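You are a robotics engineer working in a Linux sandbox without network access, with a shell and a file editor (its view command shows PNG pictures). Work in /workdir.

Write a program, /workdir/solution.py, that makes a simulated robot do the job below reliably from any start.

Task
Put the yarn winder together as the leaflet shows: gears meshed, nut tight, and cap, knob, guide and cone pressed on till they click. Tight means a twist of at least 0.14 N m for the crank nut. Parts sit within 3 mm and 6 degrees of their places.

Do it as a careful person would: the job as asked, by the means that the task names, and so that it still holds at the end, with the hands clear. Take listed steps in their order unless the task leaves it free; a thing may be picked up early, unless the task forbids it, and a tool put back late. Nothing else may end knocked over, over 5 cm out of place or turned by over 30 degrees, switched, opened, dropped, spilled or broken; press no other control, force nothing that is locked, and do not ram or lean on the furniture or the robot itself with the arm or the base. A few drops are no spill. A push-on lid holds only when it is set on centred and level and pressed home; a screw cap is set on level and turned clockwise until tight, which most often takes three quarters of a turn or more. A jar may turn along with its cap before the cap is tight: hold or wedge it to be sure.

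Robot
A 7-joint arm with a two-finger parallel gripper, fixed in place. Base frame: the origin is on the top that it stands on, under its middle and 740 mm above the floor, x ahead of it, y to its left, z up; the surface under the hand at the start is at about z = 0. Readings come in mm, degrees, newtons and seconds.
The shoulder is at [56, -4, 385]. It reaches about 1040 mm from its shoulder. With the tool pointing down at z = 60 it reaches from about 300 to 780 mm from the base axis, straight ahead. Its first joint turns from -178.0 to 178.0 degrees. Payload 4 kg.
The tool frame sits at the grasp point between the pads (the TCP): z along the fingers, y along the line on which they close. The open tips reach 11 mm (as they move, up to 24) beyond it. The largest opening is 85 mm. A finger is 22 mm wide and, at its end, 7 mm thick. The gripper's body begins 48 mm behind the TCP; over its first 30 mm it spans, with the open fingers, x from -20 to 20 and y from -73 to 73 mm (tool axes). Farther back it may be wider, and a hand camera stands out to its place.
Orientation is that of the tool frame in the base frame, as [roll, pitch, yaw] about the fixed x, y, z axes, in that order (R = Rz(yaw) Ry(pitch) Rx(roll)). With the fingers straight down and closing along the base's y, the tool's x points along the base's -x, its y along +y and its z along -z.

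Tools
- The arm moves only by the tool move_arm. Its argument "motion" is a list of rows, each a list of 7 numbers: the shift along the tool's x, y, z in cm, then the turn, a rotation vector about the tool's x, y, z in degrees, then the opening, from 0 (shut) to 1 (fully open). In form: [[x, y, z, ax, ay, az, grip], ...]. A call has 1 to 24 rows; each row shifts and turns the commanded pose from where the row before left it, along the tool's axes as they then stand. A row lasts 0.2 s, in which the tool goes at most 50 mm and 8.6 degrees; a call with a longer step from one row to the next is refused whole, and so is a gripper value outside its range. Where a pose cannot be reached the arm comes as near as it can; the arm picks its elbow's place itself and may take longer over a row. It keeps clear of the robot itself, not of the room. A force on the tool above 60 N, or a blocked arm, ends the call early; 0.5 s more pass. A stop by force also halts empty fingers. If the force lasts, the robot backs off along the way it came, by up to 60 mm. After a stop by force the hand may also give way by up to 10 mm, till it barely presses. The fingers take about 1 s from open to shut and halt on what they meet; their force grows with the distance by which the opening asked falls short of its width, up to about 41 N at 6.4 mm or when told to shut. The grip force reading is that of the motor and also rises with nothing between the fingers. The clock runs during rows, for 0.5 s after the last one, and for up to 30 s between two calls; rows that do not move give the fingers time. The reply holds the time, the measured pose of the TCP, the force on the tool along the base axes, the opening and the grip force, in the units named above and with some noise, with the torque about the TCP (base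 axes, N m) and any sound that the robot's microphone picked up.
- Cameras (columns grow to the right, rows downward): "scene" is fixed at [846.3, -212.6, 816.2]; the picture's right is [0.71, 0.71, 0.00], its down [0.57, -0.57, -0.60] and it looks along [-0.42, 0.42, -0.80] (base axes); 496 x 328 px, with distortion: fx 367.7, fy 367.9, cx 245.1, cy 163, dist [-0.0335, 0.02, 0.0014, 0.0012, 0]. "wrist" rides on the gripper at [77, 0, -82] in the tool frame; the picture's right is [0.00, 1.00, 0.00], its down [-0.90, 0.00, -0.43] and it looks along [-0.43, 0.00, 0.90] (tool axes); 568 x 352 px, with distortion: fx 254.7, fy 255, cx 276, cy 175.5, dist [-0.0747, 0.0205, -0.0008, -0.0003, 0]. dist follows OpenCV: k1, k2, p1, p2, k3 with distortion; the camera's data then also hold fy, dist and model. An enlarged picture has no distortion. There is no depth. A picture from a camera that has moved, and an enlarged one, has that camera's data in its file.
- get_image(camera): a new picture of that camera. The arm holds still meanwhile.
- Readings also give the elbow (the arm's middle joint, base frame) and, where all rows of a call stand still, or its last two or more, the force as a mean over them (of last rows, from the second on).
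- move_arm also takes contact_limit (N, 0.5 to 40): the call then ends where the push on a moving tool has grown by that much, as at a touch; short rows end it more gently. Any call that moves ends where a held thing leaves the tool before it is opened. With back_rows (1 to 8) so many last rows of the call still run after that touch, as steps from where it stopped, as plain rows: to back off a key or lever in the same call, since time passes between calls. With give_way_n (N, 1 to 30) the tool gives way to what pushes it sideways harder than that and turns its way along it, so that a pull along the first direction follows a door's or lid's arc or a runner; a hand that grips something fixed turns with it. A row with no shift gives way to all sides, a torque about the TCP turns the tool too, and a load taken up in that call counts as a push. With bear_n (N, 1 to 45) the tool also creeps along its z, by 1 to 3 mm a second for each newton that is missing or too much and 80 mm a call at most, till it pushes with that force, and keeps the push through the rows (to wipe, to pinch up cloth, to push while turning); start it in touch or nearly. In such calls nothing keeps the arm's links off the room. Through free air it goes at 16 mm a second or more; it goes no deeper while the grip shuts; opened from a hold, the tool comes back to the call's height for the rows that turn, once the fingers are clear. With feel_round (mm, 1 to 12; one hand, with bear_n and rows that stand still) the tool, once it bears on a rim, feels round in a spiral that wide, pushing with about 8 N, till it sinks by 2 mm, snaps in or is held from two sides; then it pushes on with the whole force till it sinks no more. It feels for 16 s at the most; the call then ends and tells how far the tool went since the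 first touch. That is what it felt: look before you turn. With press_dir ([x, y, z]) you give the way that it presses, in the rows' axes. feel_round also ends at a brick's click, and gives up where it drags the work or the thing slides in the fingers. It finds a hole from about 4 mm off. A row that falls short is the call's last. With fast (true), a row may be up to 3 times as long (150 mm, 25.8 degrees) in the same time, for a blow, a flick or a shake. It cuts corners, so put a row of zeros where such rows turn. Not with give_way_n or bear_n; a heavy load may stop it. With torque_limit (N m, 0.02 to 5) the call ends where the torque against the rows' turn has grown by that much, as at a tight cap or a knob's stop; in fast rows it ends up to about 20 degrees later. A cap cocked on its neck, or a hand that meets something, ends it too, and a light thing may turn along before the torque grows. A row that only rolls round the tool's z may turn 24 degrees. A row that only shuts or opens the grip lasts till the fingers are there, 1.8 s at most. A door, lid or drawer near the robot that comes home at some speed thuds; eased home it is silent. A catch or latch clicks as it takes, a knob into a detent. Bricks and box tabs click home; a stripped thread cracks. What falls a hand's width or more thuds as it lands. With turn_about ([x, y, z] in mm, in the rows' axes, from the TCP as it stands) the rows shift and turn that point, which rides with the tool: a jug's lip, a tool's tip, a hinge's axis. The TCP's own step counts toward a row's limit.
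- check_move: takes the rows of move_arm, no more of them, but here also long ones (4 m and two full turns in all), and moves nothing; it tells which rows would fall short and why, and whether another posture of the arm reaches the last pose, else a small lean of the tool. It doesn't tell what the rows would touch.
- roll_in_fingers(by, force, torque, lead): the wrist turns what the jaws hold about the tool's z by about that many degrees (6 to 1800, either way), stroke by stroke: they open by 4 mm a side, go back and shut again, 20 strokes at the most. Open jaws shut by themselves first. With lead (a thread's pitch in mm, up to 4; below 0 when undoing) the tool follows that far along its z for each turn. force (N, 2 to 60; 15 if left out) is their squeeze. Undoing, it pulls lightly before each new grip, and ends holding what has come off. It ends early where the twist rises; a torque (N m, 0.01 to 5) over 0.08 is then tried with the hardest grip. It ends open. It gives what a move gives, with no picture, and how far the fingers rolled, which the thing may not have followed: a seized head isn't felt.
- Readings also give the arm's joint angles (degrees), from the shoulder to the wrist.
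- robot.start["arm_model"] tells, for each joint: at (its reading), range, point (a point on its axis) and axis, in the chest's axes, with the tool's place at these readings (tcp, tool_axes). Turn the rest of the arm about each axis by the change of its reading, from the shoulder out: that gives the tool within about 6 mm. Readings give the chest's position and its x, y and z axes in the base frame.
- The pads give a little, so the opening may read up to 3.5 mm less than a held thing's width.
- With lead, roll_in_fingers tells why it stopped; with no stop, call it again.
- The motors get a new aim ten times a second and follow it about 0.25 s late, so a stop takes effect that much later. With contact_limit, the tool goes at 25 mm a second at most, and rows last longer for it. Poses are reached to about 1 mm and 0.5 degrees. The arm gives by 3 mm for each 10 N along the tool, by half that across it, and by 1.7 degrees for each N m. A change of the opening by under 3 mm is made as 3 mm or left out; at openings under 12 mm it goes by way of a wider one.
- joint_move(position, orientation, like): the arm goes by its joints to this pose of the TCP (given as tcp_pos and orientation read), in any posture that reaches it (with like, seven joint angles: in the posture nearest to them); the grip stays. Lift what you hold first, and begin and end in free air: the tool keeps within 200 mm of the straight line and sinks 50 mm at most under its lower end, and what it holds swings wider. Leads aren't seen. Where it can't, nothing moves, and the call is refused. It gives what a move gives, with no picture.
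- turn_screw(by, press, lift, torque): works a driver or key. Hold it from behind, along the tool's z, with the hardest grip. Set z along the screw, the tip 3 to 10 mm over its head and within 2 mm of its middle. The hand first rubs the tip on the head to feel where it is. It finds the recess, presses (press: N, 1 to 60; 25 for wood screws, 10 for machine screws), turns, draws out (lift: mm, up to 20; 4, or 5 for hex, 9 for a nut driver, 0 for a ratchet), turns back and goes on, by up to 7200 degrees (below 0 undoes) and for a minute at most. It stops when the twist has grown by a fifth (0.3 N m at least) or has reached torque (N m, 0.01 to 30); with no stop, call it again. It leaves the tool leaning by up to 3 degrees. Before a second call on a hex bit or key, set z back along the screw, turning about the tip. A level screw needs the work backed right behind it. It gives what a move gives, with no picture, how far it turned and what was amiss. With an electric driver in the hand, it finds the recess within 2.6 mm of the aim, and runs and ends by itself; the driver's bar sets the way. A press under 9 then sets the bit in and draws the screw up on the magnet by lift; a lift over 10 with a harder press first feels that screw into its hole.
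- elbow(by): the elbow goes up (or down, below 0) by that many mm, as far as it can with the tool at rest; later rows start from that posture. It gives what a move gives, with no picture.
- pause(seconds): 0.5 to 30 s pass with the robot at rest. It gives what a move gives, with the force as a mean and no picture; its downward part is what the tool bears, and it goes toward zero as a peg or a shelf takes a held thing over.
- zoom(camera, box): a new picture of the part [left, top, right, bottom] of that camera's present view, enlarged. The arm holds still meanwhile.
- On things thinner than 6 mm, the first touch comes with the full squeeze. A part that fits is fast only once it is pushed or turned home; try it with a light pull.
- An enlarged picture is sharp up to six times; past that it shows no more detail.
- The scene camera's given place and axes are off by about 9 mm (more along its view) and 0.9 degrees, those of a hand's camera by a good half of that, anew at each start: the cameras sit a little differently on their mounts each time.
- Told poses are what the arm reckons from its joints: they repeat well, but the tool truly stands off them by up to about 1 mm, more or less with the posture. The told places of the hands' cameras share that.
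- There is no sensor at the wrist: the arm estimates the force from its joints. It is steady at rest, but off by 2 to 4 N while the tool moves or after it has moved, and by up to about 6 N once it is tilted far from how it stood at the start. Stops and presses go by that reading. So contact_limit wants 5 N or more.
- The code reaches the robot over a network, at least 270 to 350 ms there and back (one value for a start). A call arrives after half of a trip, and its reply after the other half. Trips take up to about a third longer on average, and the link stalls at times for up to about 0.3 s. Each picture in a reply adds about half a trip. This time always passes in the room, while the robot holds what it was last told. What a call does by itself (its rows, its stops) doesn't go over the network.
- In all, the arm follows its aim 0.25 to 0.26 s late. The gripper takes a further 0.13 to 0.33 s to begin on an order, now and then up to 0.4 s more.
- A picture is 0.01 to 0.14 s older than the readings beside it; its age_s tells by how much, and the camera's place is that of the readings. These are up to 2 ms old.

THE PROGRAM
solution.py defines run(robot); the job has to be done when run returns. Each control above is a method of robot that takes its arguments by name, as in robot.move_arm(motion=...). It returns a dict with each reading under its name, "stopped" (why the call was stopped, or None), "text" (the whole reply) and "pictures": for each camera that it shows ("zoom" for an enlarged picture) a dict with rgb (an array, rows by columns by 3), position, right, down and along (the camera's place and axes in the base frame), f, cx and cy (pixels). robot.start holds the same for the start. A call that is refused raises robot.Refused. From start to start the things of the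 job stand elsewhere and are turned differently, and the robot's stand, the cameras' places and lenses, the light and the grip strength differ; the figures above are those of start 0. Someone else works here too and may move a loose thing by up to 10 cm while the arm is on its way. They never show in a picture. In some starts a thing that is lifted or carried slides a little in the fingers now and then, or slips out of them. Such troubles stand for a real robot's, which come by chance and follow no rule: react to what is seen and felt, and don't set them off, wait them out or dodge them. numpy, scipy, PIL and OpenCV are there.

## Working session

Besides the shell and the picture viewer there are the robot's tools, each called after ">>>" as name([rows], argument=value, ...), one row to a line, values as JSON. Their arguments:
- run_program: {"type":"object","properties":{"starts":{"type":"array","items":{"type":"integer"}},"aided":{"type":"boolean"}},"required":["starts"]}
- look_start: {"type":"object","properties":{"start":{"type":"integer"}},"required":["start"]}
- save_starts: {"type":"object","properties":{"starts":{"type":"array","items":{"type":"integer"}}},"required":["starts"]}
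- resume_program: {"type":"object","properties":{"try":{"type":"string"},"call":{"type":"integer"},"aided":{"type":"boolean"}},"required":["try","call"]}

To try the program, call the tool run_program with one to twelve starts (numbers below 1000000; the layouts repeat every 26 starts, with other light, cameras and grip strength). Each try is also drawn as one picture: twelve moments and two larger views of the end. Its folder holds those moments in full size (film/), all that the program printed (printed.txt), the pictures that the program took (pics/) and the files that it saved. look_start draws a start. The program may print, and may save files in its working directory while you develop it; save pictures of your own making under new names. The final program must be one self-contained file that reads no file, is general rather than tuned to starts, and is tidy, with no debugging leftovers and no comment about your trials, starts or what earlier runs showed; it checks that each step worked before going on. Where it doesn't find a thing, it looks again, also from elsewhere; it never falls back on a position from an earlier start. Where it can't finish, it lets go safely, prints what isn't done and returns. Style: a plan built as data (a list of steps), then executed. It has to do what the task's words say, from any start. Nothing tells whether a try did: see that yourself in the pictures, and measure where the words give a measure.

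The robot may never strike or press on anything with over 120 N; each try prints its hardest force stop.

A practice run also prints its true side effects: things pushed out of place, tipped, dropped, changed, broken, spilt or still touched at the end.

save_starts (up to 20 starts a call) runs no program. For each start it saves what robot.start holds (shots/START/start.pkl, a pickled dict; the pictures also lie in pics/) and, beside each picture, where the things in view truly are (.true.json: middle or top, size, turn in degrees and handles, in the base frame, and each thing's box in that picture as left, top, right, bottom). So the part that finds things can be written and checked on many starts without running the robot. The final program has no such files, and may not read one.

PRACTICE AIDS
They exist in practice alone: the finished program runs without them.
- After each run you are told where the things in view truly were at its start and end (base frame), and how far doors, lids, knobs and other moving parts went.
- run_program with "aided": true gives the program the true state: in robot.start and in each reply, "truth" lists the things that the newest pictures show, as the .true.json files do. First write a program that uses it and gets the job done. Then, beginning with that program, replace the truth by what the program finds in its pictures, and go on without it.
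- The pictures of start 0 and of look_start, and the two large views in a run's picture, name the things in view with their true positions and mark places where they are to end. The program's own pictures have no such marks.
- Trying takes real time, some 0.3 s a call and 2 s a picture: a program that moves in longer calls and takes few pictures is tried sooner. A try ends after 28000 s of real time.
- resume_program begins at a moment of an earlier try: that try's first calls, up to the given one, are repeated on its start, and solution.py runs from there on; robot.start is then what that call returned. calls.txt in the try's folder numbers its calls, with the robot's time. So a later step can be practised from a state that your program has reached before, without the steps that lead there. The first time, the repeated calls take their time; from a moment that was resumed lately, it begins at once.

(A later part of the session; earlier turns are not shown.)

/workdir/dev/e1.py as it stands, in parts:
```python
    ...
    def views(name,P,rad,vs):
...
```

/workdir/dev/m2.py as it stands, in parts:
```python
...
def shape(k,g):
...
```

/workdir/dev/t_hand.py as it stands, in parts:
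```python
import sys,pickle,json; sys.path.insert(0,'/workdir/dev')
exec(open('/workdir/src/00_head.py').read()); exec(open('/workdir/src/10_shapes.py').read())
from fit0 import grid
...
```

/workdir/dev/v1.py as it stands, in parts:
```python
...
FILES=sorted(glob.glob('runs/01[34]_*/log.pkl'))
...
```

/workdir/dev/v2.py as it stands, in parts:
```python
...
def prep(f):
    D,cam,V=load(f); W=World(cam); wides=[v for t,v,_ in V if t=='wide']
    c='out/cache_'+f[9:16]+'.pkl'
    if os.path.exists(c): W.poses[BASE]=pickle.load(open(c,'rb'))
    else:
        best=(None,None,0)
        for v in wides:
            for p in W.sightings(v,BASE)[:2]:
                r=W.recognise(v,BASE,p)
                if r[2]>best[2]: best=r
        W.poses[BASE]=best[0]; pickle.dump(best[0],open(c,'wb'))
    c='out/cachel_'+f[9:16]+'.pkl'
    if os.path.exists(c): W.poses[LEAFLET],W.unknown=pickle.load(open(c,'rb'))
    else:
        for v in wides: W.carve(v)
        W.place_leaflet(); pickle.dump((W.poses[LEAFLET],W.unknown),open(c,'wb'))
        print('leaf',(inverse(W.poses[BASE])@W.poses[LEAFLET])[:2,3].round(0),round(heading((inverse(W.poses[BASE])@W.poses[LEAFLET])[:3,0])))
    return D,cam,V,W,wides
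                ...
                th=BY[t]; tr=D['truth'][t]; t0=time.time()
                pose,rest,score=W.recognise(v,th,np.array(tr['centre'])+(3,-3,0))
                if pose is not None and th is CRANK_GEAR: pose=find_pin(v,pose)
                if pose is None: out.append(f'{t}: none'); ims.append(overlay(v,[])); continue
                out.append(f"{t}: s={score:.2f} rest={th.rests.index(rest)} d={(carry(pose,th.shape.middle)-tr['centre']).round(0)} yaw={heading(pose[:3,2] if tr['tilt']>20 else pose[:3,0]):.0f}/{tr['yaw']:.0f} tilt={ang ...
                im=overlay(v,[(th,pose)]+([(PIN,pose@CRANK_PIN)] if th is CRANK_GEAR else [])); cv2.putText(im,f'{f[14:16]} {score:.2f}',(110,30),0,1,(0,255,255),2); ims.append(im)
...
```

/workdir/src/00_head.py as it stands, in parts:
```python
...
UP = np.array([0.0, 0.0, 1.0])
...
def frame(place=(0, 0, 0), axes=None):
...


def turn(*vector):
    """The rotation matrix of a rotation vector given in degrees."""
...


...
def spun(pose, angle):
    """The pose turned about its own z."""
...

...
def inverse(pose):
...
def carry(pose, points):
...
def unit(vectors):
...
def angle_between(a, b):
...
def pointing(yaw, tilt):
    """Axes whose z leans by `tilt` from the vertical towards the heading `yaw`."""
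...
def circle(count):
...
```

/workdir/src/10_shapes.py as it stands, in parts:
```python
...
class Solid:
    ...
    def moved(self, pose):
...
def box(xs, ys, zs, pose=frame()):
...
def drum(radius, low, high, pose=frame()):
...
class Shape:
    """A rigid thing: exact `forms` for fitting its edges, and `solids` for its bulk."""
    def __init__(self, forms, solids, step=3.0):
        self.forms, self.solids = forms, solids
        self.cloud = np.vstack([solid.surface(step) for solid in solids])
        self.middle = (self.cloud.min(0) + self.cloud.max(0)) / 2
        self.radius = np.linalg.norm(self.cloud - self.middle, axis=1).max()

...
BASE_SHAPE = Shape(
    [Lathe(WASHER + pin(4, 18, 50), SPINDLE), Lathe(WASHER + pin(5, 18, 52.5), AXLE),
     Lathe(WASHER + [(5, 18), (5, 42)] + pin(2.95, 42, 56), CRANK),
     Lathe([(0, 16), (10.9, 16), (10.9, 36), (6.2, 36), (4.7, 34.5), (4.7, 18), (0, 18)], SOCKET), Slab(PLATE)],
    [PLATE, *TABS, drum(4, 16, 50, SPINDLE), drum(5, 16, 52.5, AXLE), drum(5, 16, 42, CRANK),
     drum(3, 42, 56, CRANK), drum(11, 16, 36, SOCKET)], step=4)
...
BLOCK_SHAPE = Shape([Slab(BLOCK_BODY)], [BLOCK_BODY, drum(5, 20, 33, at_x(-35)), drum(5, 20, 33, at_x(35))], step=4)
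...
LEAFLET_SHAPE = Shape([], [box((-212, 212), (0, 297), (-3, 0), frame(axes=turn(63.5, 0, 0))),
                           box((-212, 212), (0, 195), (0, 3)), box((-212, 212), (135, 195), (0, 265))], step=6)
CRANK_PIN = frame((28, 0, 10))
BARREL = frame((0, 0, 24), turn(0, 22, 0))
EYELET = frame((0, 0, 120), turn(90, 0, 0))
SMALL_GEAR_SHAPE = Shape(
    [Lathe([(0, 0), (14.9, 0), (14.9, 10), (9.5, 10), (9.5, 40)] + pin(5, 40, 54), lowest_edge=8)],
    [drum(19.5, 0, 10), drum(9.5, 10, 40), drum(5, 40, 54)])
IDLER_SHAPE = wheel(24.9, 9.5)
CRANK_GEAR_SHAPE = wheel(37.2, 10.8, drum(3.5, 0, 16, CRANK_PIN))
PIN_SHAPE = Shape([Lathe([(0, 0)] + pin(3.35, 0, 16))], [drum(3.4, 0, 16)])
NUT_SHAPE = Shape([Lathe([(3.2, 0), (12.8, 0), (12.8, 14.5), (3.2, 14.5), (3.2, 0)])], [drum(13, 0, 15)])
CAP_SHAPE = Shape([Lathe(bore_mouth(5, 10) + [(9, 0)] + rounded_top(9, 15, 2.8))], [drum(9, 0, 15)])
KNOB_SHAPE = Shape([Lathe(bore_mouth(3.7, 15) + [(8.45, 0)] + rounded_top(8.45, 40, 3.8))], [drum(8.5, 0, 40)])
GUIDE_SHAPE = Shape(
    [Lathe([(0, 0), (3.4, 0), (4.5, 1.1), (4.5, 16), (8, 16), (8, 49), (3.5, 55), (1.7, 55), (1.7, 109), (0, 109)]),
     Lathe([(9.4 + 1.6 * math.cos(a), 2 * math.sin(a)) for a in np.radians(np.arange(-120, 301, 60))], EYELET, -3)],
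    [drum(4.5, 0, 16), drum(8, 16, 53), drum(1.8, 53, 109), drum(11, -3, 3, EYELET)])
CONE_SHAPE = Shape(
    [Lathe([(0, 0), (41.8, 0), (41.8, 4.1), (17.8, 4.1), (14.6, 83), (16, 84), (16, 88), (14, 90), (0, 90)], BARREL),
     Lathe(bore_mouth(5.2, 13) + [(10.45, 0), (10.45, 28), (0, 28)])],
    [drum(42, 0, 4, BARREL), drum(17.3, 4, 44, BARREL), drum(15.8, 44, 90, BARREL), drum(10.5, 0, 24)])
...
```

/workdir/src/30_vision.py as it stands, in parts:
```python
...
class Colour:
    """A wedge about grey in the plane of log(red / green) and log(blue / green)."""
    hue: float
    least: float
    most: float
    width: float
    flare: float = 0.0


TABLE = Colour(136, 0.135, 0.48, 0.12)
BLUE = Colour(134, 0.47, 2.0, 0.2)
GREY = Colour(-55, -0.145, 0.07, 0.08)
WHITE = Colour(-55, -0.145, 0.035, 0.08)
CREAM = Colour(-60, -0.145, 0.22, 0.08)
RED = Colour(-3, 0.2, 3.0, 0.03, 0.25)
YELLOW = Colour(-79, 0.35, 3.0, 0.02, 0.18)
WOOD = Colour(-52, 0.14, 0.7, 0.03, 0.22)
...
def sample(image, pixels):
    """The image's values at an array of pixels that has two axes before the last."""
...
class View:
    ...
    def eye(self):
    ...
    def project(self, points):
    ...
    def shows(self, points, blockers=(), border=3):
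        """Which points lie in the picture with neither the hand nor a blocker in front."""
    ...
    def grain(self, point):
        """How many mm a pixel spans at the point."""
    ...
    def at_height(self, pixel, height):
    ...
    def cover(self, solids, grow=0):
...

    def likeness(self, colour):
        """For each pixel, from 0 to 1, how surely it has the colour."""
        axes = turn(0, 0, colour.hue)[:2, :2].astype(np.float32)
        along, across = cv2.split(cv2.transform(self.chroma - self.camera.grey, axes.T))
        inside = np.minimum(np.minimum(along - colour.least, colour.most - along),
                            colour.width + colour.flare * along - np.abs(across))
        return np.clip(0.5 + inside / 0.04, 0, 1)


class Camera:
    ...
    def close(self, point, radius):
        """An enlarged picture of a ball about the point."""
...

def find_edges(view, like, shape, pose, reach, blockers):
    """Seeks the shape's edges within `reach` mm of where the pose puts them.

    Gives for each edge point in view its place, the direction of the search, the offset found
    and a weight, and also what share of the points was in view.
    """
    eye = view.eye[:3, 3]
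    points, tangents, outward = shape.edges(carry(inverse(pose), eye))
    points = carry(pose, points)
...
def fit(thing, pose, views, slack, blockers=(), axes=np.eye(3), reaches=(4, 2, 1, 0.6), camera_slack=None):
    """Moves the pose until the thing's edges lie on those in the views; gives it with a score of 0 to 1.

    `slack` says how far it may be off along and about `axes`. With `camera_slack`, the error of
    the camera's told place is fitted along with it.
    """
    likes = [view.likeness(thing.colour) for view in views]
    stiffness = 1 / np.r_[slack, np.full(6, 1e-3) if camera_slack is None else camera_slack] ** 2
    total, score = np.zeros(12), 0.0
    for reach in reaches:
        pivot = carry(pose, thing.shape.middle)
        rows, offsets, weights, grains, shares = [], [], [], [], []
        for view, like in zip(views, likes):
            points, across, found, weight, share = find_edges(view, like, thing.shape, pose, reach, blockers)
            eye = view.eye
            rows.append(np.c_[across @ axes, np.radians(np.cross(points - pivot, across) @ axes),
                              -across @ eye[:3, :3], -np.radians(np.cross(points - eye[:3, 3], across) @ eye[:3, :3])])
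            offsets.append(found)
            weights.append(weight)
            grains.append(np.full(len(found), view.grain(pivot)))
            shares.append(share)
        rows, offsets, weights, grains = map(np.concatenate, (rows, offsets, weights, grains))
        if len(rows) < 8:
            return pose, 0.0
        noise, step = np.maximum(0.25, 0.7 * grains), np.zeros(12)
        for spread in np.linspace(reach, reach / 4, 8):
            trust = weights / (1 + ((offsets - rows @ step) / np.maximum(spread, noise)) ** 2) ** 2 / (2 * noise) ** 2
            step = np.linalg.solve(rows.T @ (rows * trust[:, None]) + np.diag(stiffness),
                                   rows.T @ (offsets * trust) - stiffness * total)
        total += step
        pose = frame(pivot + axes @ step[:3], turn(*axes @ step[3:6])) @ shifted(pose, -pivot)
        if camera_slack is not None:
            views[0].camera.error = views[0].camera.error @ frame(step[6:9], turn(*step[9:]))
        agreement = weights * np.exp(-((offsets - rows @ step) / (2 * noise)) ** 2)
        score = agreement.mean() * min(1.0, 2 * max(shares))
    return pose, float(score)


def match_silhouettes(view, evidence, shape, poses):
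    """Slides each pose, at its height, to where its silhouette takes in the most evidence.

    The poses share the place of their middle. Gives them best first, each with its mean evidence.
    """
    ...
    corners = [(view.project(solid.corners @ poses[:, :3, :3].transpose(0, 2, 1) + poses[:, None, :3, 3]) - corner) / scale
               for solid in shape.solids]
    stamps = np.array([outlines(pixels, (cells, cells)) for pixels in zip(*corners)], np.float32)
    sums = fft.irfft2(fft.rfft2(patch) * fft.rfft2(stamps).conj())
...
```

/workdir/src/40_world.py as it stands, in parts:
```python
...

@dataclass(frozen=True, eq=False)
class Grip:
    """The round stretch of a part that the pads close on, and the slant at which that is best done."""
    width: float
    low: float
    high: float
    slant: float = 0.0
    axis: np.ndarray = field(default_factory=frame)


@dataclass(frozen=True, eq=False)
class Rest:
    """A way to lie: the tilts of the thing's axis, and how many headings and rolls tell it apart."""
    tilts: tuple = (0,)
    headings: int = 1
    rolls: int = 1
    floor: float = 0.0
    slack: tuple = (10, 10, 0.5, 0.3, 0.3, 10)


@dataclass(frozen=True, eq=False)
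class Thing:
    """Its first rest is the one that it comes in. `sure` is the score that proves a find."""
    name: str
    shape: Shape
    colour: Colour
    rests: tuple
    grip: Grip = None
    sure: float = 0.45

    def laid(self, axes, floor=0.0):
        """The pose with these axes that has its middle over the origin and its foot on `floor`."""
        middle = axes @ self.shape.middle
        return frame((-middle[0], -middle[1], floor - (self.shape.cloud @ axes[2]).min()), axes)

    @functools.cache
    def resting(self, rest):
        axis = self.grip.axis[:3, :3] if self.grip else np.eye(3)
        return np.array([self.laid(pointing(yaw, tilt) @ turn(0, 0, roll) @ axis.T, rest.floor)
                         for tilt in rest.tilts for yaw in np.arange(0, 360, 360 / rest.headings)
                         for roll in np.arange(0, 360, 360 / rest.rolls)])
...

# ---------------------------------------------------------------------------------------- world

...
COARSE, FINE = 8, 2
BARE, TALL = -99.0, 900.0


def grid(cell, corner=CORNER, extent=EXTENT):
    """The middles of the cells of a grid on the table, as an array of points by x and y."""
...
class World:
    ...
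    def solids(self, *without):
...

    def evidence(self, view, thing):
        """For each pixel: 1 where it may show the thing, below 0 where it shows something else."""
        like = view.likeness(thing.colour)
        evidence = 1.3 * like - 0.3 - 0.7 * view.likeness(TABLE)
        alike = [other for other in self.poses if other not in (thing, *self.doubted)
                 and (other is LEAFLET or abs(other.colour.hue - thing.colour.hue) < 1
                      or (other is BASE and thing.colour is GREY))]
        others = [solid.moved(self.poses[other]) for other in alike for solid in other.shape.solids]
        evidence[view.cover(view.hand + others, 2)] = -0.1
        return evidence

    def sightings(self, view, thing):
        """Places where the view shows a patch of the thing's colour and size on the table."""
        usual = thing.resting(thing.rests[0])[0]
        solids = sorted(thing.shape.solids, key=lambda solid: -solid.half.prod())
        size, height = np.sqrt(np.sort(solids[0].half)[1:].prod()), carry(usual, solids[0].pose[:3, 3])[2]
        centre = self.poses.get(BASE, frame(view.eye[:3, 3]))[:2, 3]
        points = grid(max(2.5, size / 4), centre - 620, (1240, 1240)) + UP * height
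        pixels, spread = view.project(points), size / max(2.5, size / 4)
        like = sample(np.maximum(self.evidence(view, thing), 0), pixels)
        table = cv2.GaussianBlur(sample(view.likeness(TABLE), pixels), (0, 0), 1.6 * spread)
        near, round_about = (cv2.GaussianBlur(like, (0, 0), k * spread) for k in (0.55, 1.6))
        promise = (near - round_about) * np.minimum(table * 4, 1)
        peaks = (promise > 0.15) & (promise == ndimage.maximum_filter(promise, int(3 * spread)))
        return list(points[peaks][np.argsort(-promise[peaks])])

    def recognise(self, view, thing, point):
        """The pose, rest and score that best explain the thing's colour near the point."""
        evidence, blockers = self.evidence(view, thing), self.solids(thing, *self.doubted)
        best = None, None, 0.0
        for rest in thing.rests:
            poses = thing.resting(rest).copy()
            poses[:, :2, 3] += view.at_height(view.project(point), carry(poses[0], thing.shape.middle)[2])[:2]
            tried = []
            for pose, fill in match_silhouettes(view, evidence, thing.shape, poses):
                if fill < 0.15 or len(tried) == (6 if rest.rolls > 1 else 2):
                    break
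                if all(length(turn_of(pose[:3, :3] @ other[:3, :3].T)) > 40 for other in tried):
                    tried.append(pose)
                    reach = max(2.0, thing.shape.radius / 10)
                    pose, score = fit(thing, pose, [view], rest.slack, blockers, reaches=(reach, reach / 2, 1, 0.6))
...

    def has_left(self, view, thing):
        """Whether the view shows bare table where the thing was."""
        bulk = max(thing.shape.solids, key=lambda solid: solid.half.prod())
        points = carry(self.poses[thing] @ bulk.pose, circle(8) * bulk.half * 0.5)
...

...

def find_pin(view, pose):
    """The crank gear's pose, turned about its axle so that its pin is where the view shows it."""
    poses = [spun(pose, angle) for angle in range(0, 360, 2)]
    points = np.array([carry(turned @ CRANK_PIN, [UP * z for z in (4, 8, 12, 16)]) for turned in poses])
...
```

```bash
cd /workdir && python - <<'E'
import re
def sub(fn,old,new,cnt=1):
    s=open(fn).read(); assert old in s,(fn,old); open(fn,'w').write(s.replace(old,new,cnt))
V='src/30_vision.py'; Wd='src/40_world.py'; S='src/10_shapes.py'
sub(V,'''    """A wedge about grey in the plane of log(red / green) and log(blue / green)."""''','''    """A wedge about grey in the plane of log(red / green) and log(blue / green).

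    `shades` bounds the log of its brightness against that of the table near it.
    """''')
sub(V,"    flare: float = 0.0\n","    flare: float = 0.0\n    shades: tuple = None\n")
sub(V,'''BLUE = Colour(134, 0.47, 2.0, 0.2)
GREY = Colour(-55, -0.145, 0.07, 0.08)
WHITE = Colour(-55, -0.145, 0.035, 0.08)
CREAM = Colour(-60, -0.145, 0.22, 0.08)
''','''BLUE = Colour(134, 0.43, 2.0, 0.2)
BLACK = Colour(-55, -0.145, 0.16, 0.15, shades=(-9, -0.15))
GREY = Colour(-55, -0.145, 0.08, 0.08)
WHITE = Colour(-55, -0.145, 0.06, 0.08, shades=(-0.45, 9))
CREAM = Colour(-60, -0.145, 0.22, 0.08, shades=(-0.45, 9))
''')
sub(V,'''    def likeness(self, colour):''','''    @functools.cached_property
    def shade(self):
        """The log of each pixel's brightness against that of the table near it."""
        light, table = self.logs.mean(2), self.likeness(TABLE) + 1e-4
        sums = cv2.GaussianBlur(cv2.resize(np.dstack([light * table, table]), (48, 30), interpolation=cv2.INTER_AREA),
                                (0, 0), 2.5)
        return light - cv2.resize(sums[..., 0] / sums[..., 1], self.size[::-1])

    def likeness(self, colour):''')
sub(V,'''        return np.clip(0.5 + inside / 0.04, 0, 1)
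''','''        if colour.shades:
            inside = np.minimum(inside, 0.2 * np.minimum(self.shade - colour.shades[0], colour.shades[1] - self.shade))
        return np.clip(0.5 + inside / 0.04, 0, 1)
''')
sub(V,'''               for solid in shape.solids]
    stamps''','''               for solid in shape.bulk]
    stamps''')
sub(V,'''    """Moves the pose until the thing's edges lie on those in the views; gives it with a score of 0 to 1.

    `slack`''','''    """Moves the pose until the thing's edges lie on those in the views.

    `slack`''')
sub(V,"            return pose, 0.0\n","            return Find(pose)\n")
sub(V,'''        agreement = weights * np.exp(-((offsets - rows @ step) / (2 * noise)) ** 2)
        score = agreement.mean() * min(1.0, 2 * max(shares))
    return pose, float(score)
''','''    agreement = weights * np.exp(-((offsets - rows @ step) / (2 * noise)) ** 2)
    return Find(pose, agreement.mean() * min(1.0, 2 * max(shares)), (agreement - 0.22).sum())
''')
sub(V,"    total, score = np.zeros(12), 0.0\n","    total = np.zeros(12)\n")
sub(V,'''def find_edges(''','''@dataclass
class Find:
    """A fitted pose, the share of its edges that were found, and their number beyond chance."""
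    pose: np.ndarray = None
    score: float = 0.0
    support: float = -math.inf


def find_edges(''')
sub(S,'''        self.forms, self.solids = forms, solids
''','''        self.forms, self.solids = forms, solids
        self.bulk = sorted((solid for solid in solids if solid.half[:2].min() > 4.8), key=lambda solid: -solid.half.prod())
''')
s=open(Wd).read()
a=s.index("@dataclass(frozen=True, eq=False)\nclass Thing"); b=s.index("# ---------------------------------------------------------------------------------------- world")
s=s[:a]+'''@dataclass(frozen=True, eq=False)
class Thing:
    """Its first rest is the one that it comes in. `settle` decides what its outline leaves open."""
    name: str
    shape: Shape
    colour: Colour
    rests: tuple = ()
    grip: Grip = None
    settle: callable = None

    def laid(self, axes, floor=0.0):
        """The pose with these axes that has its middle over the origin and its foot on `floor`."""
        middle = axes @ self.shape.middle
        return frame((-middle[0], -middle[1], floor - (self.shape.cloud @ axes[2]).min()), axes)

    @functools.cache
    def resting(self, rest):
        axis = self.grip.axis[:3, :3] if self.grip else np.eye(3)
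        return np.array([self.laid(pointing(yaw, tilt) @ turn(0, 0, roll) @ axis.T, rest.floor)
                         for tilt in rest.tilts for yaw in np.arange(0, 360, 360 / rest.headings)
                         for roll in np.arange(0, 360, 360 / rest.rolls)])


def find_pin(view, pose, blockers):
    """The crank gear's pose, turned about its axle so that its pin is where the view shows it."""
    poses = [spun(pose, angle) for angle in range(0, 360, 2)]
    points = np.array([carry(turned @ CRANK_PIN, [UP * z for z in (4, 8, 12, 16)]) for turned in poses])
    grey = sample(cv2.GaussianBlur(view.likeness(GREY), (0, 0), 1.5 / view.grain(pose[:3, 3])), view.project(points))
    return poses[(grey * view.shows(points.reshape(-1, 3), blockers).reshape(grey.shape)).sum(1).argmax()]


def find_bore(view, pose, blockers):
    """The knob's pose, end for end if need be: its groove is nearer to the end with the bore."""
    rim = circle(48)
    rim = rim[rim @ unit(carry(inverse(pose), view.eye[:3, 3]) * (1, 1, 0)) > 0.7] * 8.45
    heights = np.arange(10, 30.1, 0.2)
    light = sample(view.logs.mean(2), view.project(carry(pose, rim + UP * heights[:, None, None]))).mean(1)
    groove = heights[(ndimage.median_filter(light, 21) - light).argmax()]
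    return pose if groove < 20 else pose @ frame(UP * 40, turn(180, 0, 0))


def find_hub(view, pose, blockers):
    """The cone's pose, rolled about its barrel so that its slanting hub is where the view shows it."""
    poses = [spun(pose @ BARREL, angle) @ inverse(BARREL) for angle in range(0, 360, 12)]
    flange = [CONE_SHAPE.solids[0].moved(pose), *blockers]
    return max(poses, key=lambda rolled: fit(HUB, rolled, [view], (1,) * 6, flange, reaches=(1.2,)).support)


def find_eyelet(view, pose, blockers):
    """The guide's pose, turned about its stem so that its eyelet is as the view shows it."""
    poses = [spun(pose, angle) for angle in range(0, 180, 6)]
    return max(poses, key=lambda turned: fit(LOOP, turned, [view], (1,) * 6, blockers, reaches=(1.2,)).support)


def toppled(*tilts, rolls=1):
    return Rest(tilts, 24, rolls, slack=(10, 10, 6, 10, 10, 10))


UPRIGHT, UPSIDE_DOWN, PROPPED = Rest(), Rest((180,)), Rest((15,), 8, floor=2, slack=(10, 10, 8, 10, 10, 10))

BASE = Thing('base', BASE_SHAPE, CREAM, (Rest(headings=72),))
LEAFLET = Thing('leaflet', LEAFLET_SHAPE, WHITE)
BLOCK = Thing('peg block', BLOCK_SHAPE, WOOD, (Rest(headings=48),))
PIN = Thing('crank pin', PIN_SHAPE, GREY)
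HUB = Thing('hub of the cone', Shape(CONE_SHAPE.forms[1:], CONE_SHAPE.solids[3:]), WHITE)
LOOP = Thing('eyelet of the guide', Shape(GUIDE_SHAPE.forms[1:], GUIDE_SHAPE.solids[3:]), GREY)
SMALL_GEAR = Thing('small gear', SMALL_GEAR_SHAPE, WHITE, (UPRIGHT, toppled(105)), Grip(19, 10, 40))
IDLER = Thing('idler gear', IDLER_SHAPE, YELLOW, (UPRIGHT, PROPPED), Grip(19, 10, 24))
CRANK_GEAR = Thing('crank gear', CRANK_GEAR_SHAPE, RED, (UPRIGHT, PROPPED), Grip(21.6, 10, 24), find_pin)
NUT = Thing('crank nut', NUT_SHAPE, BLACK, (UPRIGHT, toppled(90)), Grip(26, 0, 15))
CAP = Thing('axle cap', CAP_SHAPE, BLUE, (UPRIGHT, UPSIDE_DOWN, toppled(90)), Grip(18, 0, 13))
KNOB = Thing('crank knob', KNOB_SHAPE, WOOD, (Rest((90,), 36), UPRIGHT), Grip(17, 10, 37, 54), find_bore)
GUIDE = Thing('yarn guide', GUIDE_SHAPE, BLACK, (Rest(floor=4, slack=(10, 10, 0.5, 1, 1, 10)), toppled(90)),
              Grip(16, 22, 49, 54), find_eyelet)
CONE = Thing('winding cone', CONE_SHAPE, WHITE, (toppled(107, 92, 77, rolls=4),), Grip(35, 8, 50, 63, BARREL), find_hub)
LOOSE = (BLOCK, CONE, CRANK_GEAR, IDLER, SMALL_GEAR, GUIDE, NUT, KNOB, CAP)


'''+s[b:]
a=s.index("    def evidence"); b=s.index("    def has_left")
s=s[:a]+'''    def evidence(self, view, thing):
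        """For each pixel: 1 where it may show the thing, below 0 where it shows something else."""
        evidence = 1.3 * view.likeness(thing.colour) - 0.3 - 0.7 * view.likeness(TABLE)
        alike = [other for other in self.poses if other not in (thing, *self.doubted)
                 and (other is LEAFLET or other.colour is thing.colour or {other.colour, thing.colour} == {CREAM, WHITE})]
        others = [solid.moved(self.poses[other]) for other in alike for solid in other.shape.solids]
        evidence[view.cover(view.hand + others, 2)] = -0.1
        return evidence

    def sightings(self, view, thing):
        """Places where the view shows a patch of the thing's colour and size on the table."""
        bulk = thing.shape.bulk[0].moved(thing.resting(thing.rests[0])[0])
        size = np.sqrt(np.sort(bulk.half)[1:].prod())
        centre = self.poses.get(BASE, frame(view.eye[:3, 3]))[:2, 3]
        points = grid(max(2.5, size / 4), centre - 620, (1240, 1240)) + UP * bulk.pose[2, 3]
        pixels, spread = view.project(points), size / max(2.5, size / 4)
        like = sample(np.maximum(self.evidence(view, thing), 0), pixels)
        table = cv2.GaussianBlur(sample(view.likeness(TABLE), pixels), (0, 0), 1.6 * spread)
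        near, round_about = (cv2.GaussianBlur(like, (0, 0), k * spread) for k in (0.55, 1.6))
        promise = (near - round_about) * np.minimum(table * 4, 1)
        peaks = (promise > 0.15) & (promise == ndimage.maximum_filter(promise, int(3 * spread)))
        return list(points[peaks][np.argsort(-promise[peaks])])

    def recognise(self, view, thing, point):
        """The find that best explains the thing's colour near the point."""
        evidence, blockers = self.evidence(view, thing), self.solids(thing, *self.doubted)
        best, slack, reach = Find(), None, max(2.0, thing.shape.radius / 10)
        for rest in thing.rests if thing in self.fallen else thing.rests[:1]:
            poses = thing.resting(rest).copy()
            poses[:, :2, 3] += view.at_height(view.project(point), carry(poses[0], thing.shape.middle)[2])[:2]
            tried = []
            for pose, fill in match_silhouettes(view, evidence, thing.shape, poses):
                axes = (pose @ thing.grip.axis)[:3, 2] if thing.grip else pose[:3, 0]
                if fill > 0.15 and len(tried) < 4 and all(angle_between(axes, other) > 25 for other in tried):
                    tried.append(axes)
                    find = fit(thing, pose, [view], rest.slack, blockers, reaches=(reach, reach / 2, 1, 0.6))
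                    if find.support > best.support:
                        best, slack = find, rest.slack
        if thing.settle and best.score > SURE / 2:
            best = fit(thing, thing.settle(view, best.pose, blockers), [view], slack, blockers, reaches=(2, 1, 0.6))
        return best

    def examine(self, thing, point):
        """Takes a close picture at the point and, if the thing is there, notes its pose."""
        view = self.camera.close(point, 1.25 * thing.shape.radius + 12)
        find = self.recognise(view, thing, point)
        if find.score < SURE:
            return None
        self.poses[thing] = find.pose
        self.doubted.discard(thing)
        return view

'''+s[b:]
s=s[:s.index("\n\ndef find_pin(view, pose):")]
s=s.replace("BARE, TALL = -99.0, 900.0","BARE, TALL = -99.0, 900.0\nSURE = 0.3")
s=s.replace("bulk = max(thing.shape.solids, key=lambda solid: solid.half.prod())","bulk = thing.shape.bulk[0]")
open(Wd,'w').write(s)
sub('dev/v2.py',"pose,rest,score=W.recognise(v,th,np.array(tr['centre'])+(3,-3,0))\n                if pose is not None and th is CRANK_GEAR: pose=find_pin(v,pose)","F=W.recognise(v,th,np.array(tr['centre'])+(3,-3,0)); pose,score=F.pose,F.score")
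sub('dev/v2.py',"rest={th.rests.index(rest)}","sup={F.support:.0f}")
sub('dev/v2.py',"if r[2]>best[2]: best=r","if r.score>best[2]: best=(r.pose,0,r.score)")
E
export OMP_NUM_THREADS=1; python dev/v2.py 'winding cone' 'yarn guide' | cut -c1-250; python - <<'E'
import cv2
for n in 'a':
    a=cv2.imread(f'/workdir/out/{n}.png'); cv2.imwrite(f'/workdir/out/{n}.png',cv2.resize(a,None,fx=.8,fy=.8,interpolation=cv2.INTER_AREA))
E
```

```text
start52 yarn guide: none | winding cone: s=0.58 sup=134 d=[ 0.  7. -8.] yaw=-92/17 tilt=127/85 1.2s
start53 winding cone: s=0.53 sup=88 d=[-12.   3.  14.] yaw=44/-49 tilt=89/88 1.1s | yarn guide: none
start54 yarn guide: none | winding cone: s=0.50 sup=94 d=[-7. -2. 19.] yaw=16/106 tilt=116/110 1.0s
start55 yarn guide: none | winding cone: s=0.62 sup=138 d=[1. 5. 6.] yaw=-134/-43 tilt=109/110 0.8s
start56 yarn guide: none | winding cone: s=0.59 sup=108 d=[-9. -8.  9.] yaw=-22/92 tilt=85/85 0.7s
start57 winding cone: s=0.72 sup=149 d=[-5. -2.  4.] yaw=-99/15 tilt=85/85 1.1s | yarn guide: none
start58 yarn guide: none | winding cone: s=0.59 sup=121 d=[-4.  8. 19.] yaw=89/175 tilt=101/102 1.1s
start59 yarn guide: none | winding cone: s=0.64 sup=132 d=[11.  1. -2.] yaw=19/100 tilt=112/113 0.9s
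start60 winding cone: s=0.35 sup=39 d=[-8.  8. 10.] yaw=-164/-55 tilt=58/92 0.6s | yarn guide: none
start61 yarn guide: none | winding cone: s=0.63 sup=140 d=[ 5. -2. -5.] yaw=-148/-55 tilt=88/88 0.7s
start62 winding cone: s=0.61 sup=120 d=[-2.  4. -1.] yaw=5/97 tilt=88/88 0.9s | yarn guide: none
start63 winding cone: s=0.63 sup=131 d=[ 1.  8. -0.] yaw=-86/159 tilt=85/85 0.8s | yarn guide: none
start65 winding cone: s=0.63 sup=141 d=[-3. -9.  5.] yaw=103/-165 tilt=100/100 0.8s | yarn guide: none
start66 yarn guide: none | winding cone: s=0.64 sup=156 d=[ 2. -4.  7.] yaw=-77/-179 tilt=121/117 0.6s
start67 yarn guide: none | winding cone: s=0.51 sup=88 d=[-7. -4.  6.] yaw=78/164 tilt=102/102 0.7s
start68 winding cone: s=0.49 sup=78 d=[-1.  8.  9.] yaw=4/90 tilt=95/94 0.7s | yarn guide: none
start69 winding cone: s=0.69 sup=140 d=[-2. -5.  9.] yaw=-142/105 tilt=85/85 0.6s | yarn guide: none
start70 yarn guide: none | winding cone: s=0.44 sup=74 d=[-9. -6. -3.] yaw=-39/54 tilt=96/111 1.1s
start71 winding cone: s=0.66 sup=154 d=[-4.  7.  0.] yaw=136/-138 tilt=102/102 1.0s | yarn guide: none
start73 winding cone: s=0.56 sup=115 d=[ 1.  7. 11.] yaw=-51/40 tilt=100/100 1.0s | yarn guide: none
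start74 yarn guide: none | winding cone: s=0.29 sup=21 d=[ 21.   7. -17.] yaw=120/-133 tilt=128/111 1.0s
start75 yarn guide: none | winding cone: s=0.65 sup=148 d=[-4. -6.  2.] yaw=117/4 tilt=85/85 0.9s
start76 yarn guide: none | winding cone: s=0.57 sup=119 d=[-7.  2.  3.] yaw=-33/69 tilt=111/109 1.0s
start77 yarn guide: none | winding cone: s=0.59 sup=115 d=[-7. -6.  0.] yaw=48/144 tilt=83/83 1.0s
```

View /workdir/out/a.png

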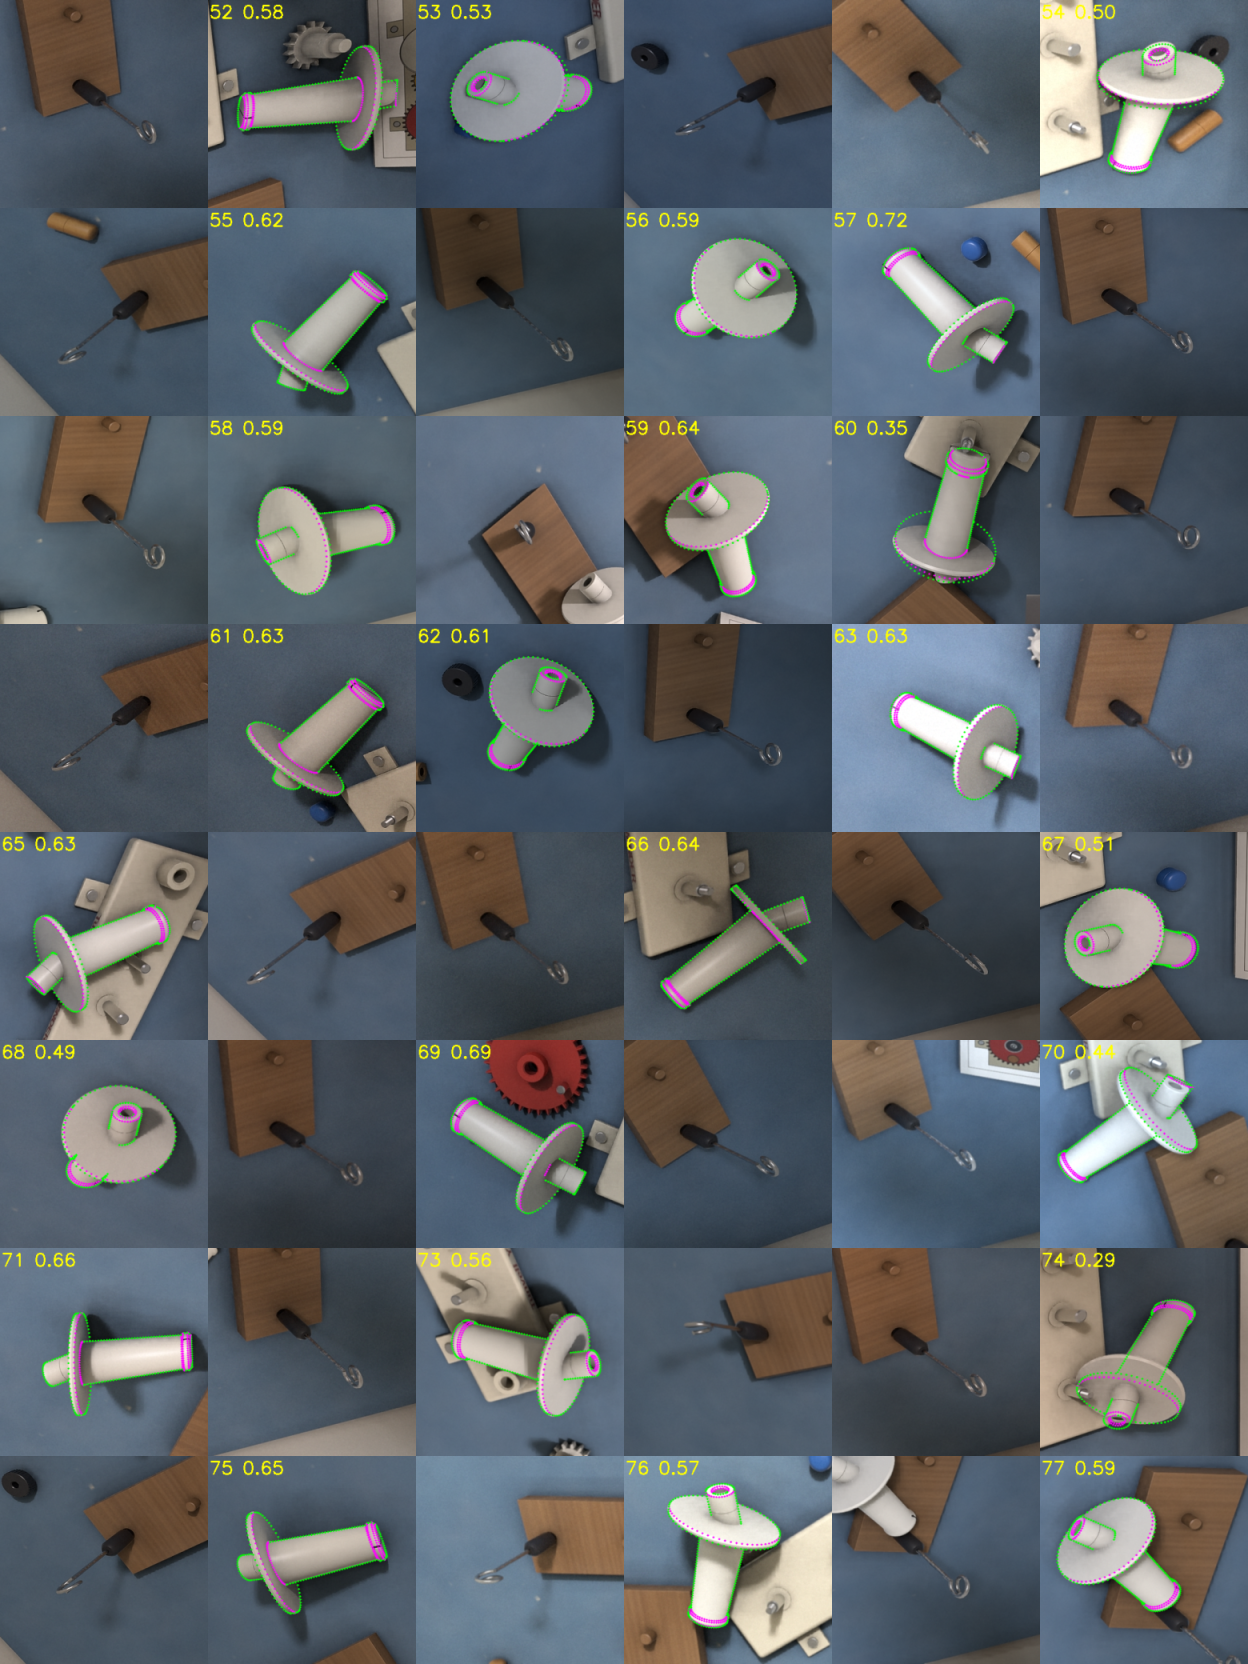

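```bash
cd /workdir && cat > /tmp/d.py <<'E'
import sys; sys.path.insert(0,'dev')
from v2 import *
ims=[]
for f in FILES[:6]:
    D,cam,V,W,wides=prep(f)
    for t,v,_ in V:
        if t=='yarn guide':
            ev=W.evidence(v,GUIDE); ims+= [v.rgb[:,:,::-1].copy(),cv2.cvtColor(np.uint8((ev+1)*127),cv2.COLOR_GRAY2BGR)]
            poses=GUIDE.resting(GUIDE.rests[0]).copy(); point=np.array(D['truth'][t]['centre'])
            poses[:, :2, 3] += v.at_height(v.project(point), carry(poses[0], GUIDE.shape.middle)[2])[:2]
            m=match_silhouettes(v,ev,GUIDE.shape,poses); print(m[0][1],m[0][0][:3,3],point,len(GUIDE.shape.bulk))
            print(fit(GUIDE,m[0][0],[v],(10,)*6))
mont([cv2.resize(i,None,fx=.6,fy=.6) for i in ims],4,'out/a.png')
E
python /tmp/d.py
```

```text
0.0565038 [661.2 253.1   4. ] [722. 291.  69.] 2
Find(pose=array([[  1.  ,  -0.05,   0.03, 660.94],
       [  0.05,   1.  ,   0.  , 252.4 ],
       [ -0.03,   0.  ,   1.  ,   4.57],
       [  0.  ,   0.  ,   0.  ,   1.  ]]), score=np.float64(0.16196050712966809), support=np.float64(-15.670663074989603))
0.012664444 [786.73 259.48   4.  ] [801. 264.  69.] 2
Find(pose=array([[  1.  ,  -0.09,  -0.03, 791.63],
       [  0.09,   1.  ,  -0.  , 260.13],
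       [  0.03,   0.  ,   1.  ,   2.05],
       [  0.  ,   0.  ,   0.  ,   1.  ]]), score=np.float64(0.4697684712113334), support=np.float64(61.193275446776696))
0.08457818 [772.85 227.47   4.  ] [851. 259.  69.] 2
Find(pose=array([[  0.99,   0.11,   0.02, 771.68],
       [ -0.11,   0.99,  -0.01, 227.13],
       [ -0.02,   0.  ,   1.  ,   5.44],
       [  0.  ,   0.  ,   0.  ,   1.  ]]), score=np.float64(0.15534042724315436), support=np.float64(-17.716722935375703))
0.027904645 [728.12 337.66   4.  ] [808. 353.  69.] 2
Find(pose=array([[  1.  ,  -0.01,   0.02, 726.74],
       [  0.01,   1.  ,   0.03, 335.81],
       [ -0.02,  -0.03,   1.  ,   3.3 ],
       [  0.  ,   0.  ,   0.  ,   1.  ]]), score=np.float64(0.15824146780273926), support=np.float64(-16.489528096668618))
-0.08171105 [837.44 319.25   4.  ] [924. 370.  69.] 2
Find(pose=array([[  1.  ,   0.05,   0.01, 838.24],
       [ -0.05,   1.  ,  -0.02, 320.27],
       [ -0.01,   0.02,   1.  ,   4.36],
       [  0.  ,   0.  ,   0.  ,   1.  ]]), score=np.float64(0.16085593677221177), support=np.float64(-16.382905514097335))
-0.03583167 [692.71 297.15   4.  ] [759. 348.  69.] 2
Find(pose=array([[  1.  ,   0.08,   0.02, 692.44],
       [ -0.08,   1.  ,  -0.01, 295.71],
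       [ -0.02,   0.  ,   1.  ,   4.79],
       [  0.  ,   0.  ,   0.  ,   1.  ]]), score=np.float64(0.10027696081902437), support=np.float64(-32.804112735587324))
```

View /workdir/out/a.png

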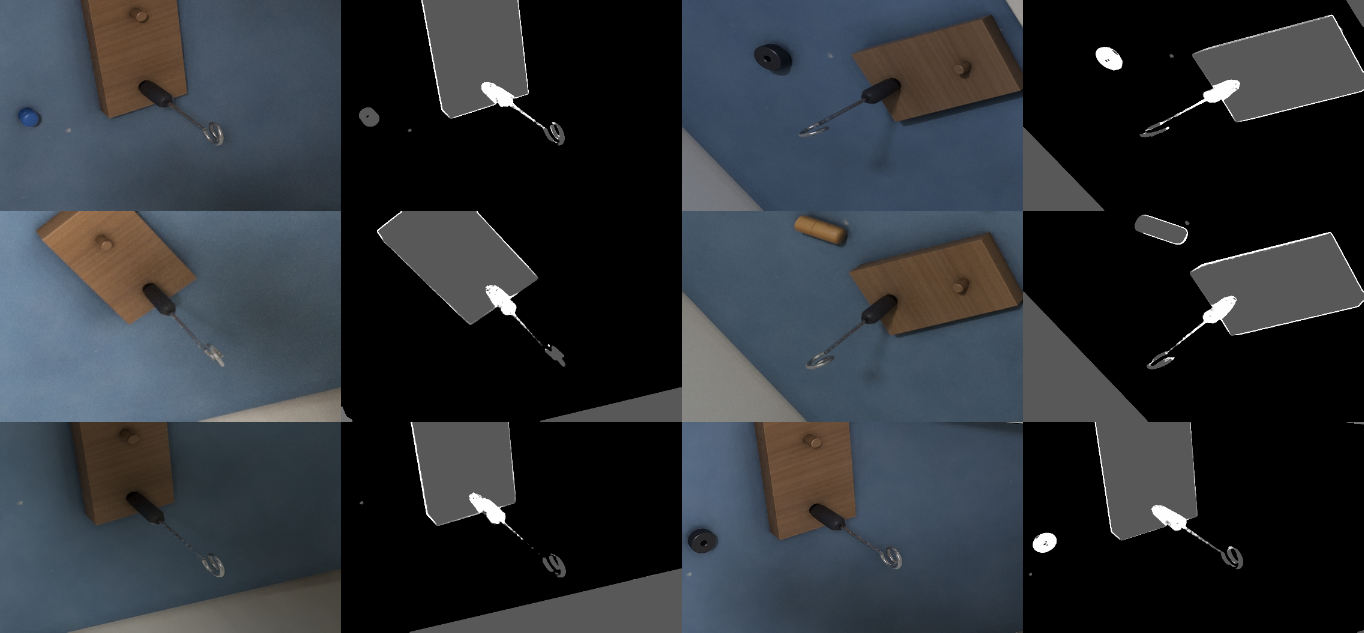

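```bash
cd /workdir && cat > dev/ed.py <<'E'
def sub(fn,old,new,cnt=1):
    fn={'H':'src/00_head.py','S':'src/10_shapes.py','A':'src/20_arm.py','V':'src/30_vision.py','W':'src/40_world.py','P':'src/50_plan.py','J':'src/60_job.py'}.get(fn,fn)
    s=open(fn).read(); assert old in s,(fn,old); assert cnt!=1 or s.count(old)==1,('ambiguous',fn,old); open(fn,'w').write(s.replace(old,new) if cnt!=1 else s.replace(old,new,1))
def between(fn,a,b,new):
    fn={'H':'src/00_head.py','S':'src/10_shapes.py','A':'src/20_arm.py','V':'src/30_vision.py','W':'src/40_world.py','P':'src/50_plan.py','J':'src/60_job.py'}.get(fn,fn)
    s=open(fn).read(); assert s.count(a)==1,(a,s.count(a)); i=s.index(a); j=s.index(b,i+1) if b else len(s); open(fn,'w').write(s[:i]+new+s[j:])
E
python - <<'E'
import sys; sys.path.insert(0,'dev')
from ed import *
sub('S',"drum(11, -3, 3, EYELET)])","box((-11, 11), (-4, 4), (109, 131))])")
sub('W',"len(tried) < 4 and all(angle_between(axes, other) > 25","len(tried) < 6 and all(angle_between(axes, other) > 12")
sub('W',"reaches=(reach, reach / 2, 1, 0.6))","reaches=np.geomspace(reach, 0.6, 5))")
sub('W',"if fill > 0.15 and len(tried)","if fill > max(0.15, 0.7 * matches[0][1]) and len(tried)")
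sub('W',"""            tried = []
            for pose, fill in match_silhouettes(view, evidence, thing.shape, poses):""","""            tried, matches = [], match_silhouettes(view, evidence, thing.shape, poses)
            for pose, fill in matches:""")
E
export OMP_NUM_THREADS=1; python dev/v2.py 'winding cone' 'yarn guide' | sed 's/winding //; s/yarn //'| cut -c1-250; python - <<'E'
import cv2
for n in 'a':
    a=cv2.imread(f'/workdir/out/{n}.png'); cv2.imwrite(f'/workdir/out/{n}.png',cv2.resize(a,None,fx=.8,fy=.8,interpolation=cv2.INTER_AREA))
E
```

```text
start52 guide: s=0.49 sup=66 d=[3. 7. 0.] yaw=37/2 tilt=1/0 0.6s | cone: s=0.58 sup=135 d=[ 0.  7. -8.] yaw=-92/17 tilt=127/85 1.3s
start53 cone: s=0.52 sup=86 d=[-8.  6.  8.] yaw=43/-49 tilt=89/88 1.2s | guide: s=0.51 sup=73 d=[-5. -4.  0.] yaw=5/-6 tilt=0/0 0.5s
start54 guide: s=0.37 sup=38 d=[8. 8. 1.] yaw=39/27 tilt=1/0 0.6s | cone: s=0.61 sup=130 d=[-6.  1. 16.] yaw=15/106 tilt=111/110 1.2s
start55 guide: s=0.48 sup=64 d=[6. 8. 0.] yaw=15/-6 tilt=0/0 0.6s | cone: s=0.62 sup=139 d=[1. 5. 5.] yaw=-134/-43 tilt=110/110 0.9s
start56 guide: s=0.32 sup=27 d=[ 1. -1.  0.] yaw=9/3 tilt=0/0 0.5s | cone: s=0.59 sup=108 d=[-9. -8.  9.] yaw=-22/92 tilt=85/85 1.0s
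start57 cone: s=0.73 sup=170 d=[-5. -2.  3.] yaw=-99/15 tilt=85/85 0.9s | guide: s=0.39 sup=46 d=[ 4. -1.  0.] yaw=15/2 tilt=1/0 0.6s
start58 guide: s=0.35 sup=35 d=[10. 15.  0.] yaw=10/-17 tilt=0/0 0.5s | cone: s=0.59 sup=120 d=[-4.  8. 19.] yaw=89/175 tilt=101/102 1.3s
start59 guide: none | cone: s=0.63 sup=131 d=[11.  1. -2.] yaw=19/100 tilt=112/113 0.7s
start60 cone: s=0.57 sup=113 d=[-8.  1.  3.] yaw=-145/-55 tilt=89/92 0.8s | guide: s=0.38 sup=46 d=[-8.  7.  0.] yaw=149/-18 tilt=0/0 0.4s
start61 guide: s=0.45 sup=56 d=[-3. -3.  1.] yaw=13/-3 tilt=0/0 0.5s | cone: s=0.63 sup=140 d=[ 5. -2. -5.] yaw=-148/-55 tilt=88/88 0.8s
start62 cone: s=0.61 sup=120 d=[-2.  4. -1.] yaw=5/97 tilt=88/88 0.8s | guide: s=0.39 sup=46 d=[1. 2. 0.] yaw=161/-6 tilt=1/0 0.5s
start63 cone: s=0.62 sup=131 d=[ 1.  8. -0.] yaw=-87/159 tilt=85/85 0.8s | guide: s=0.31 sup=24 d=[0. 4. 0.] yaw=10/-17 tilt=1/0 0.5s
start65 cone: s=0.63 sup=140 d=[-3. -9.  5.] yaw=103/-165 tilt=100/100 0.9s | guide: s=0.54 sup=67 d=[ 12. -14.   0.] yaw=143/-47 tilt=0/0 0.4s
start66 guide: s=0.35 sup=35 d=[ 8. -1.  0.] yaw=10/6 tilt=1/0 0.4s | cone: s=0.64 sup=157 d=[ 1. -4.  8.] yaw=-77/-179 tilt=121/117 0.6s
start67 guide: s=0.33 sup=22 d=[-5. -2.  0.] yaw=37/24 tilt=0/0 0.5s | cone: s=0.54 sup=96 d=[-7. -5.  8.] yaw=77/164 tilt=100/102 0.9s
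start68 cone: s=0.49 sup=79 d=[-1.  8.  9.] yaw=4/90 tilt=95/94 0.9s | guide: s=0.33 sup=28 d=[ 2. -1.  0.] yaw=39/0 tilt=1/0 0.5s
start69 cone: s=0.69 sup=141 d=[-2. -5.  9.] yaw=-142/105 tilt=85/85 1.0s | guide: s=0.43 sup=56 d=[-2. -2.  0.] yaw=158/-29 tilt=1/0 0.4s
start70 guide: s=0.23 sup=4 d=[-23. -14.   1.] yaw=37/10 tilt=1/0 0.4s | cone: s=0.44 sup=73 d=[-9. -6. -4.] yaw=-40/54 tilt=96/111 0.7s
start71 cone: s=0.67 sup=155 d=[-4.  7.  0.] yaw=136/-138 tilt=102/102 0.6s | guide: s=0.30 sup=22 d=[-13.   4.   0.] yaw=9/-2 tilt=0/0 0.4s
start73 cone: s=0.56 sup=116 d=[ 1.  7. 11.] yaw=-51/40 tilt=100/100 0.8s | guide: s=0.40 sup=41 d=[4. 1. 0.] yaw=58/-101 tilt=1/0 0.6s
start74 guide: s=0.35 sup=36 d=[ 7. -2.  0.] yaw=16/5 tilt=0/0 0.7s | cone: s=0.58 sup=112 d=[ 0. -5.  6.] yaw=144/-133 tilt=111/111 1.4s
start75 guide: s=0.54 sup=66 d=[ -2. -11.   0.] yaw=146/-45 tilt=0/0 0.6s | cone: s=0.65 sup=147 d=[-4. -6.  2.] yaw=117/4 tilt=85/85 0.8s
start76 guide: s=0.45 sup=55 d=[-8.  3.  0.] yaw=86/-121 tilt=1/0 0.7s | cone: s=0.57 sup=119 d=[-7.  2.  3.] yaw=-33/69 tilt=111/109 1.4s
start77 guide: s=0.28 sup=17 d=[-8. -7.  0.] yaw=151/-21 tilt=0/0 0.6s | cone: s=0.59 sup=114 d=[-7. -6.  0.] yaw=48/144 tilt=83/83 1.2s
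```

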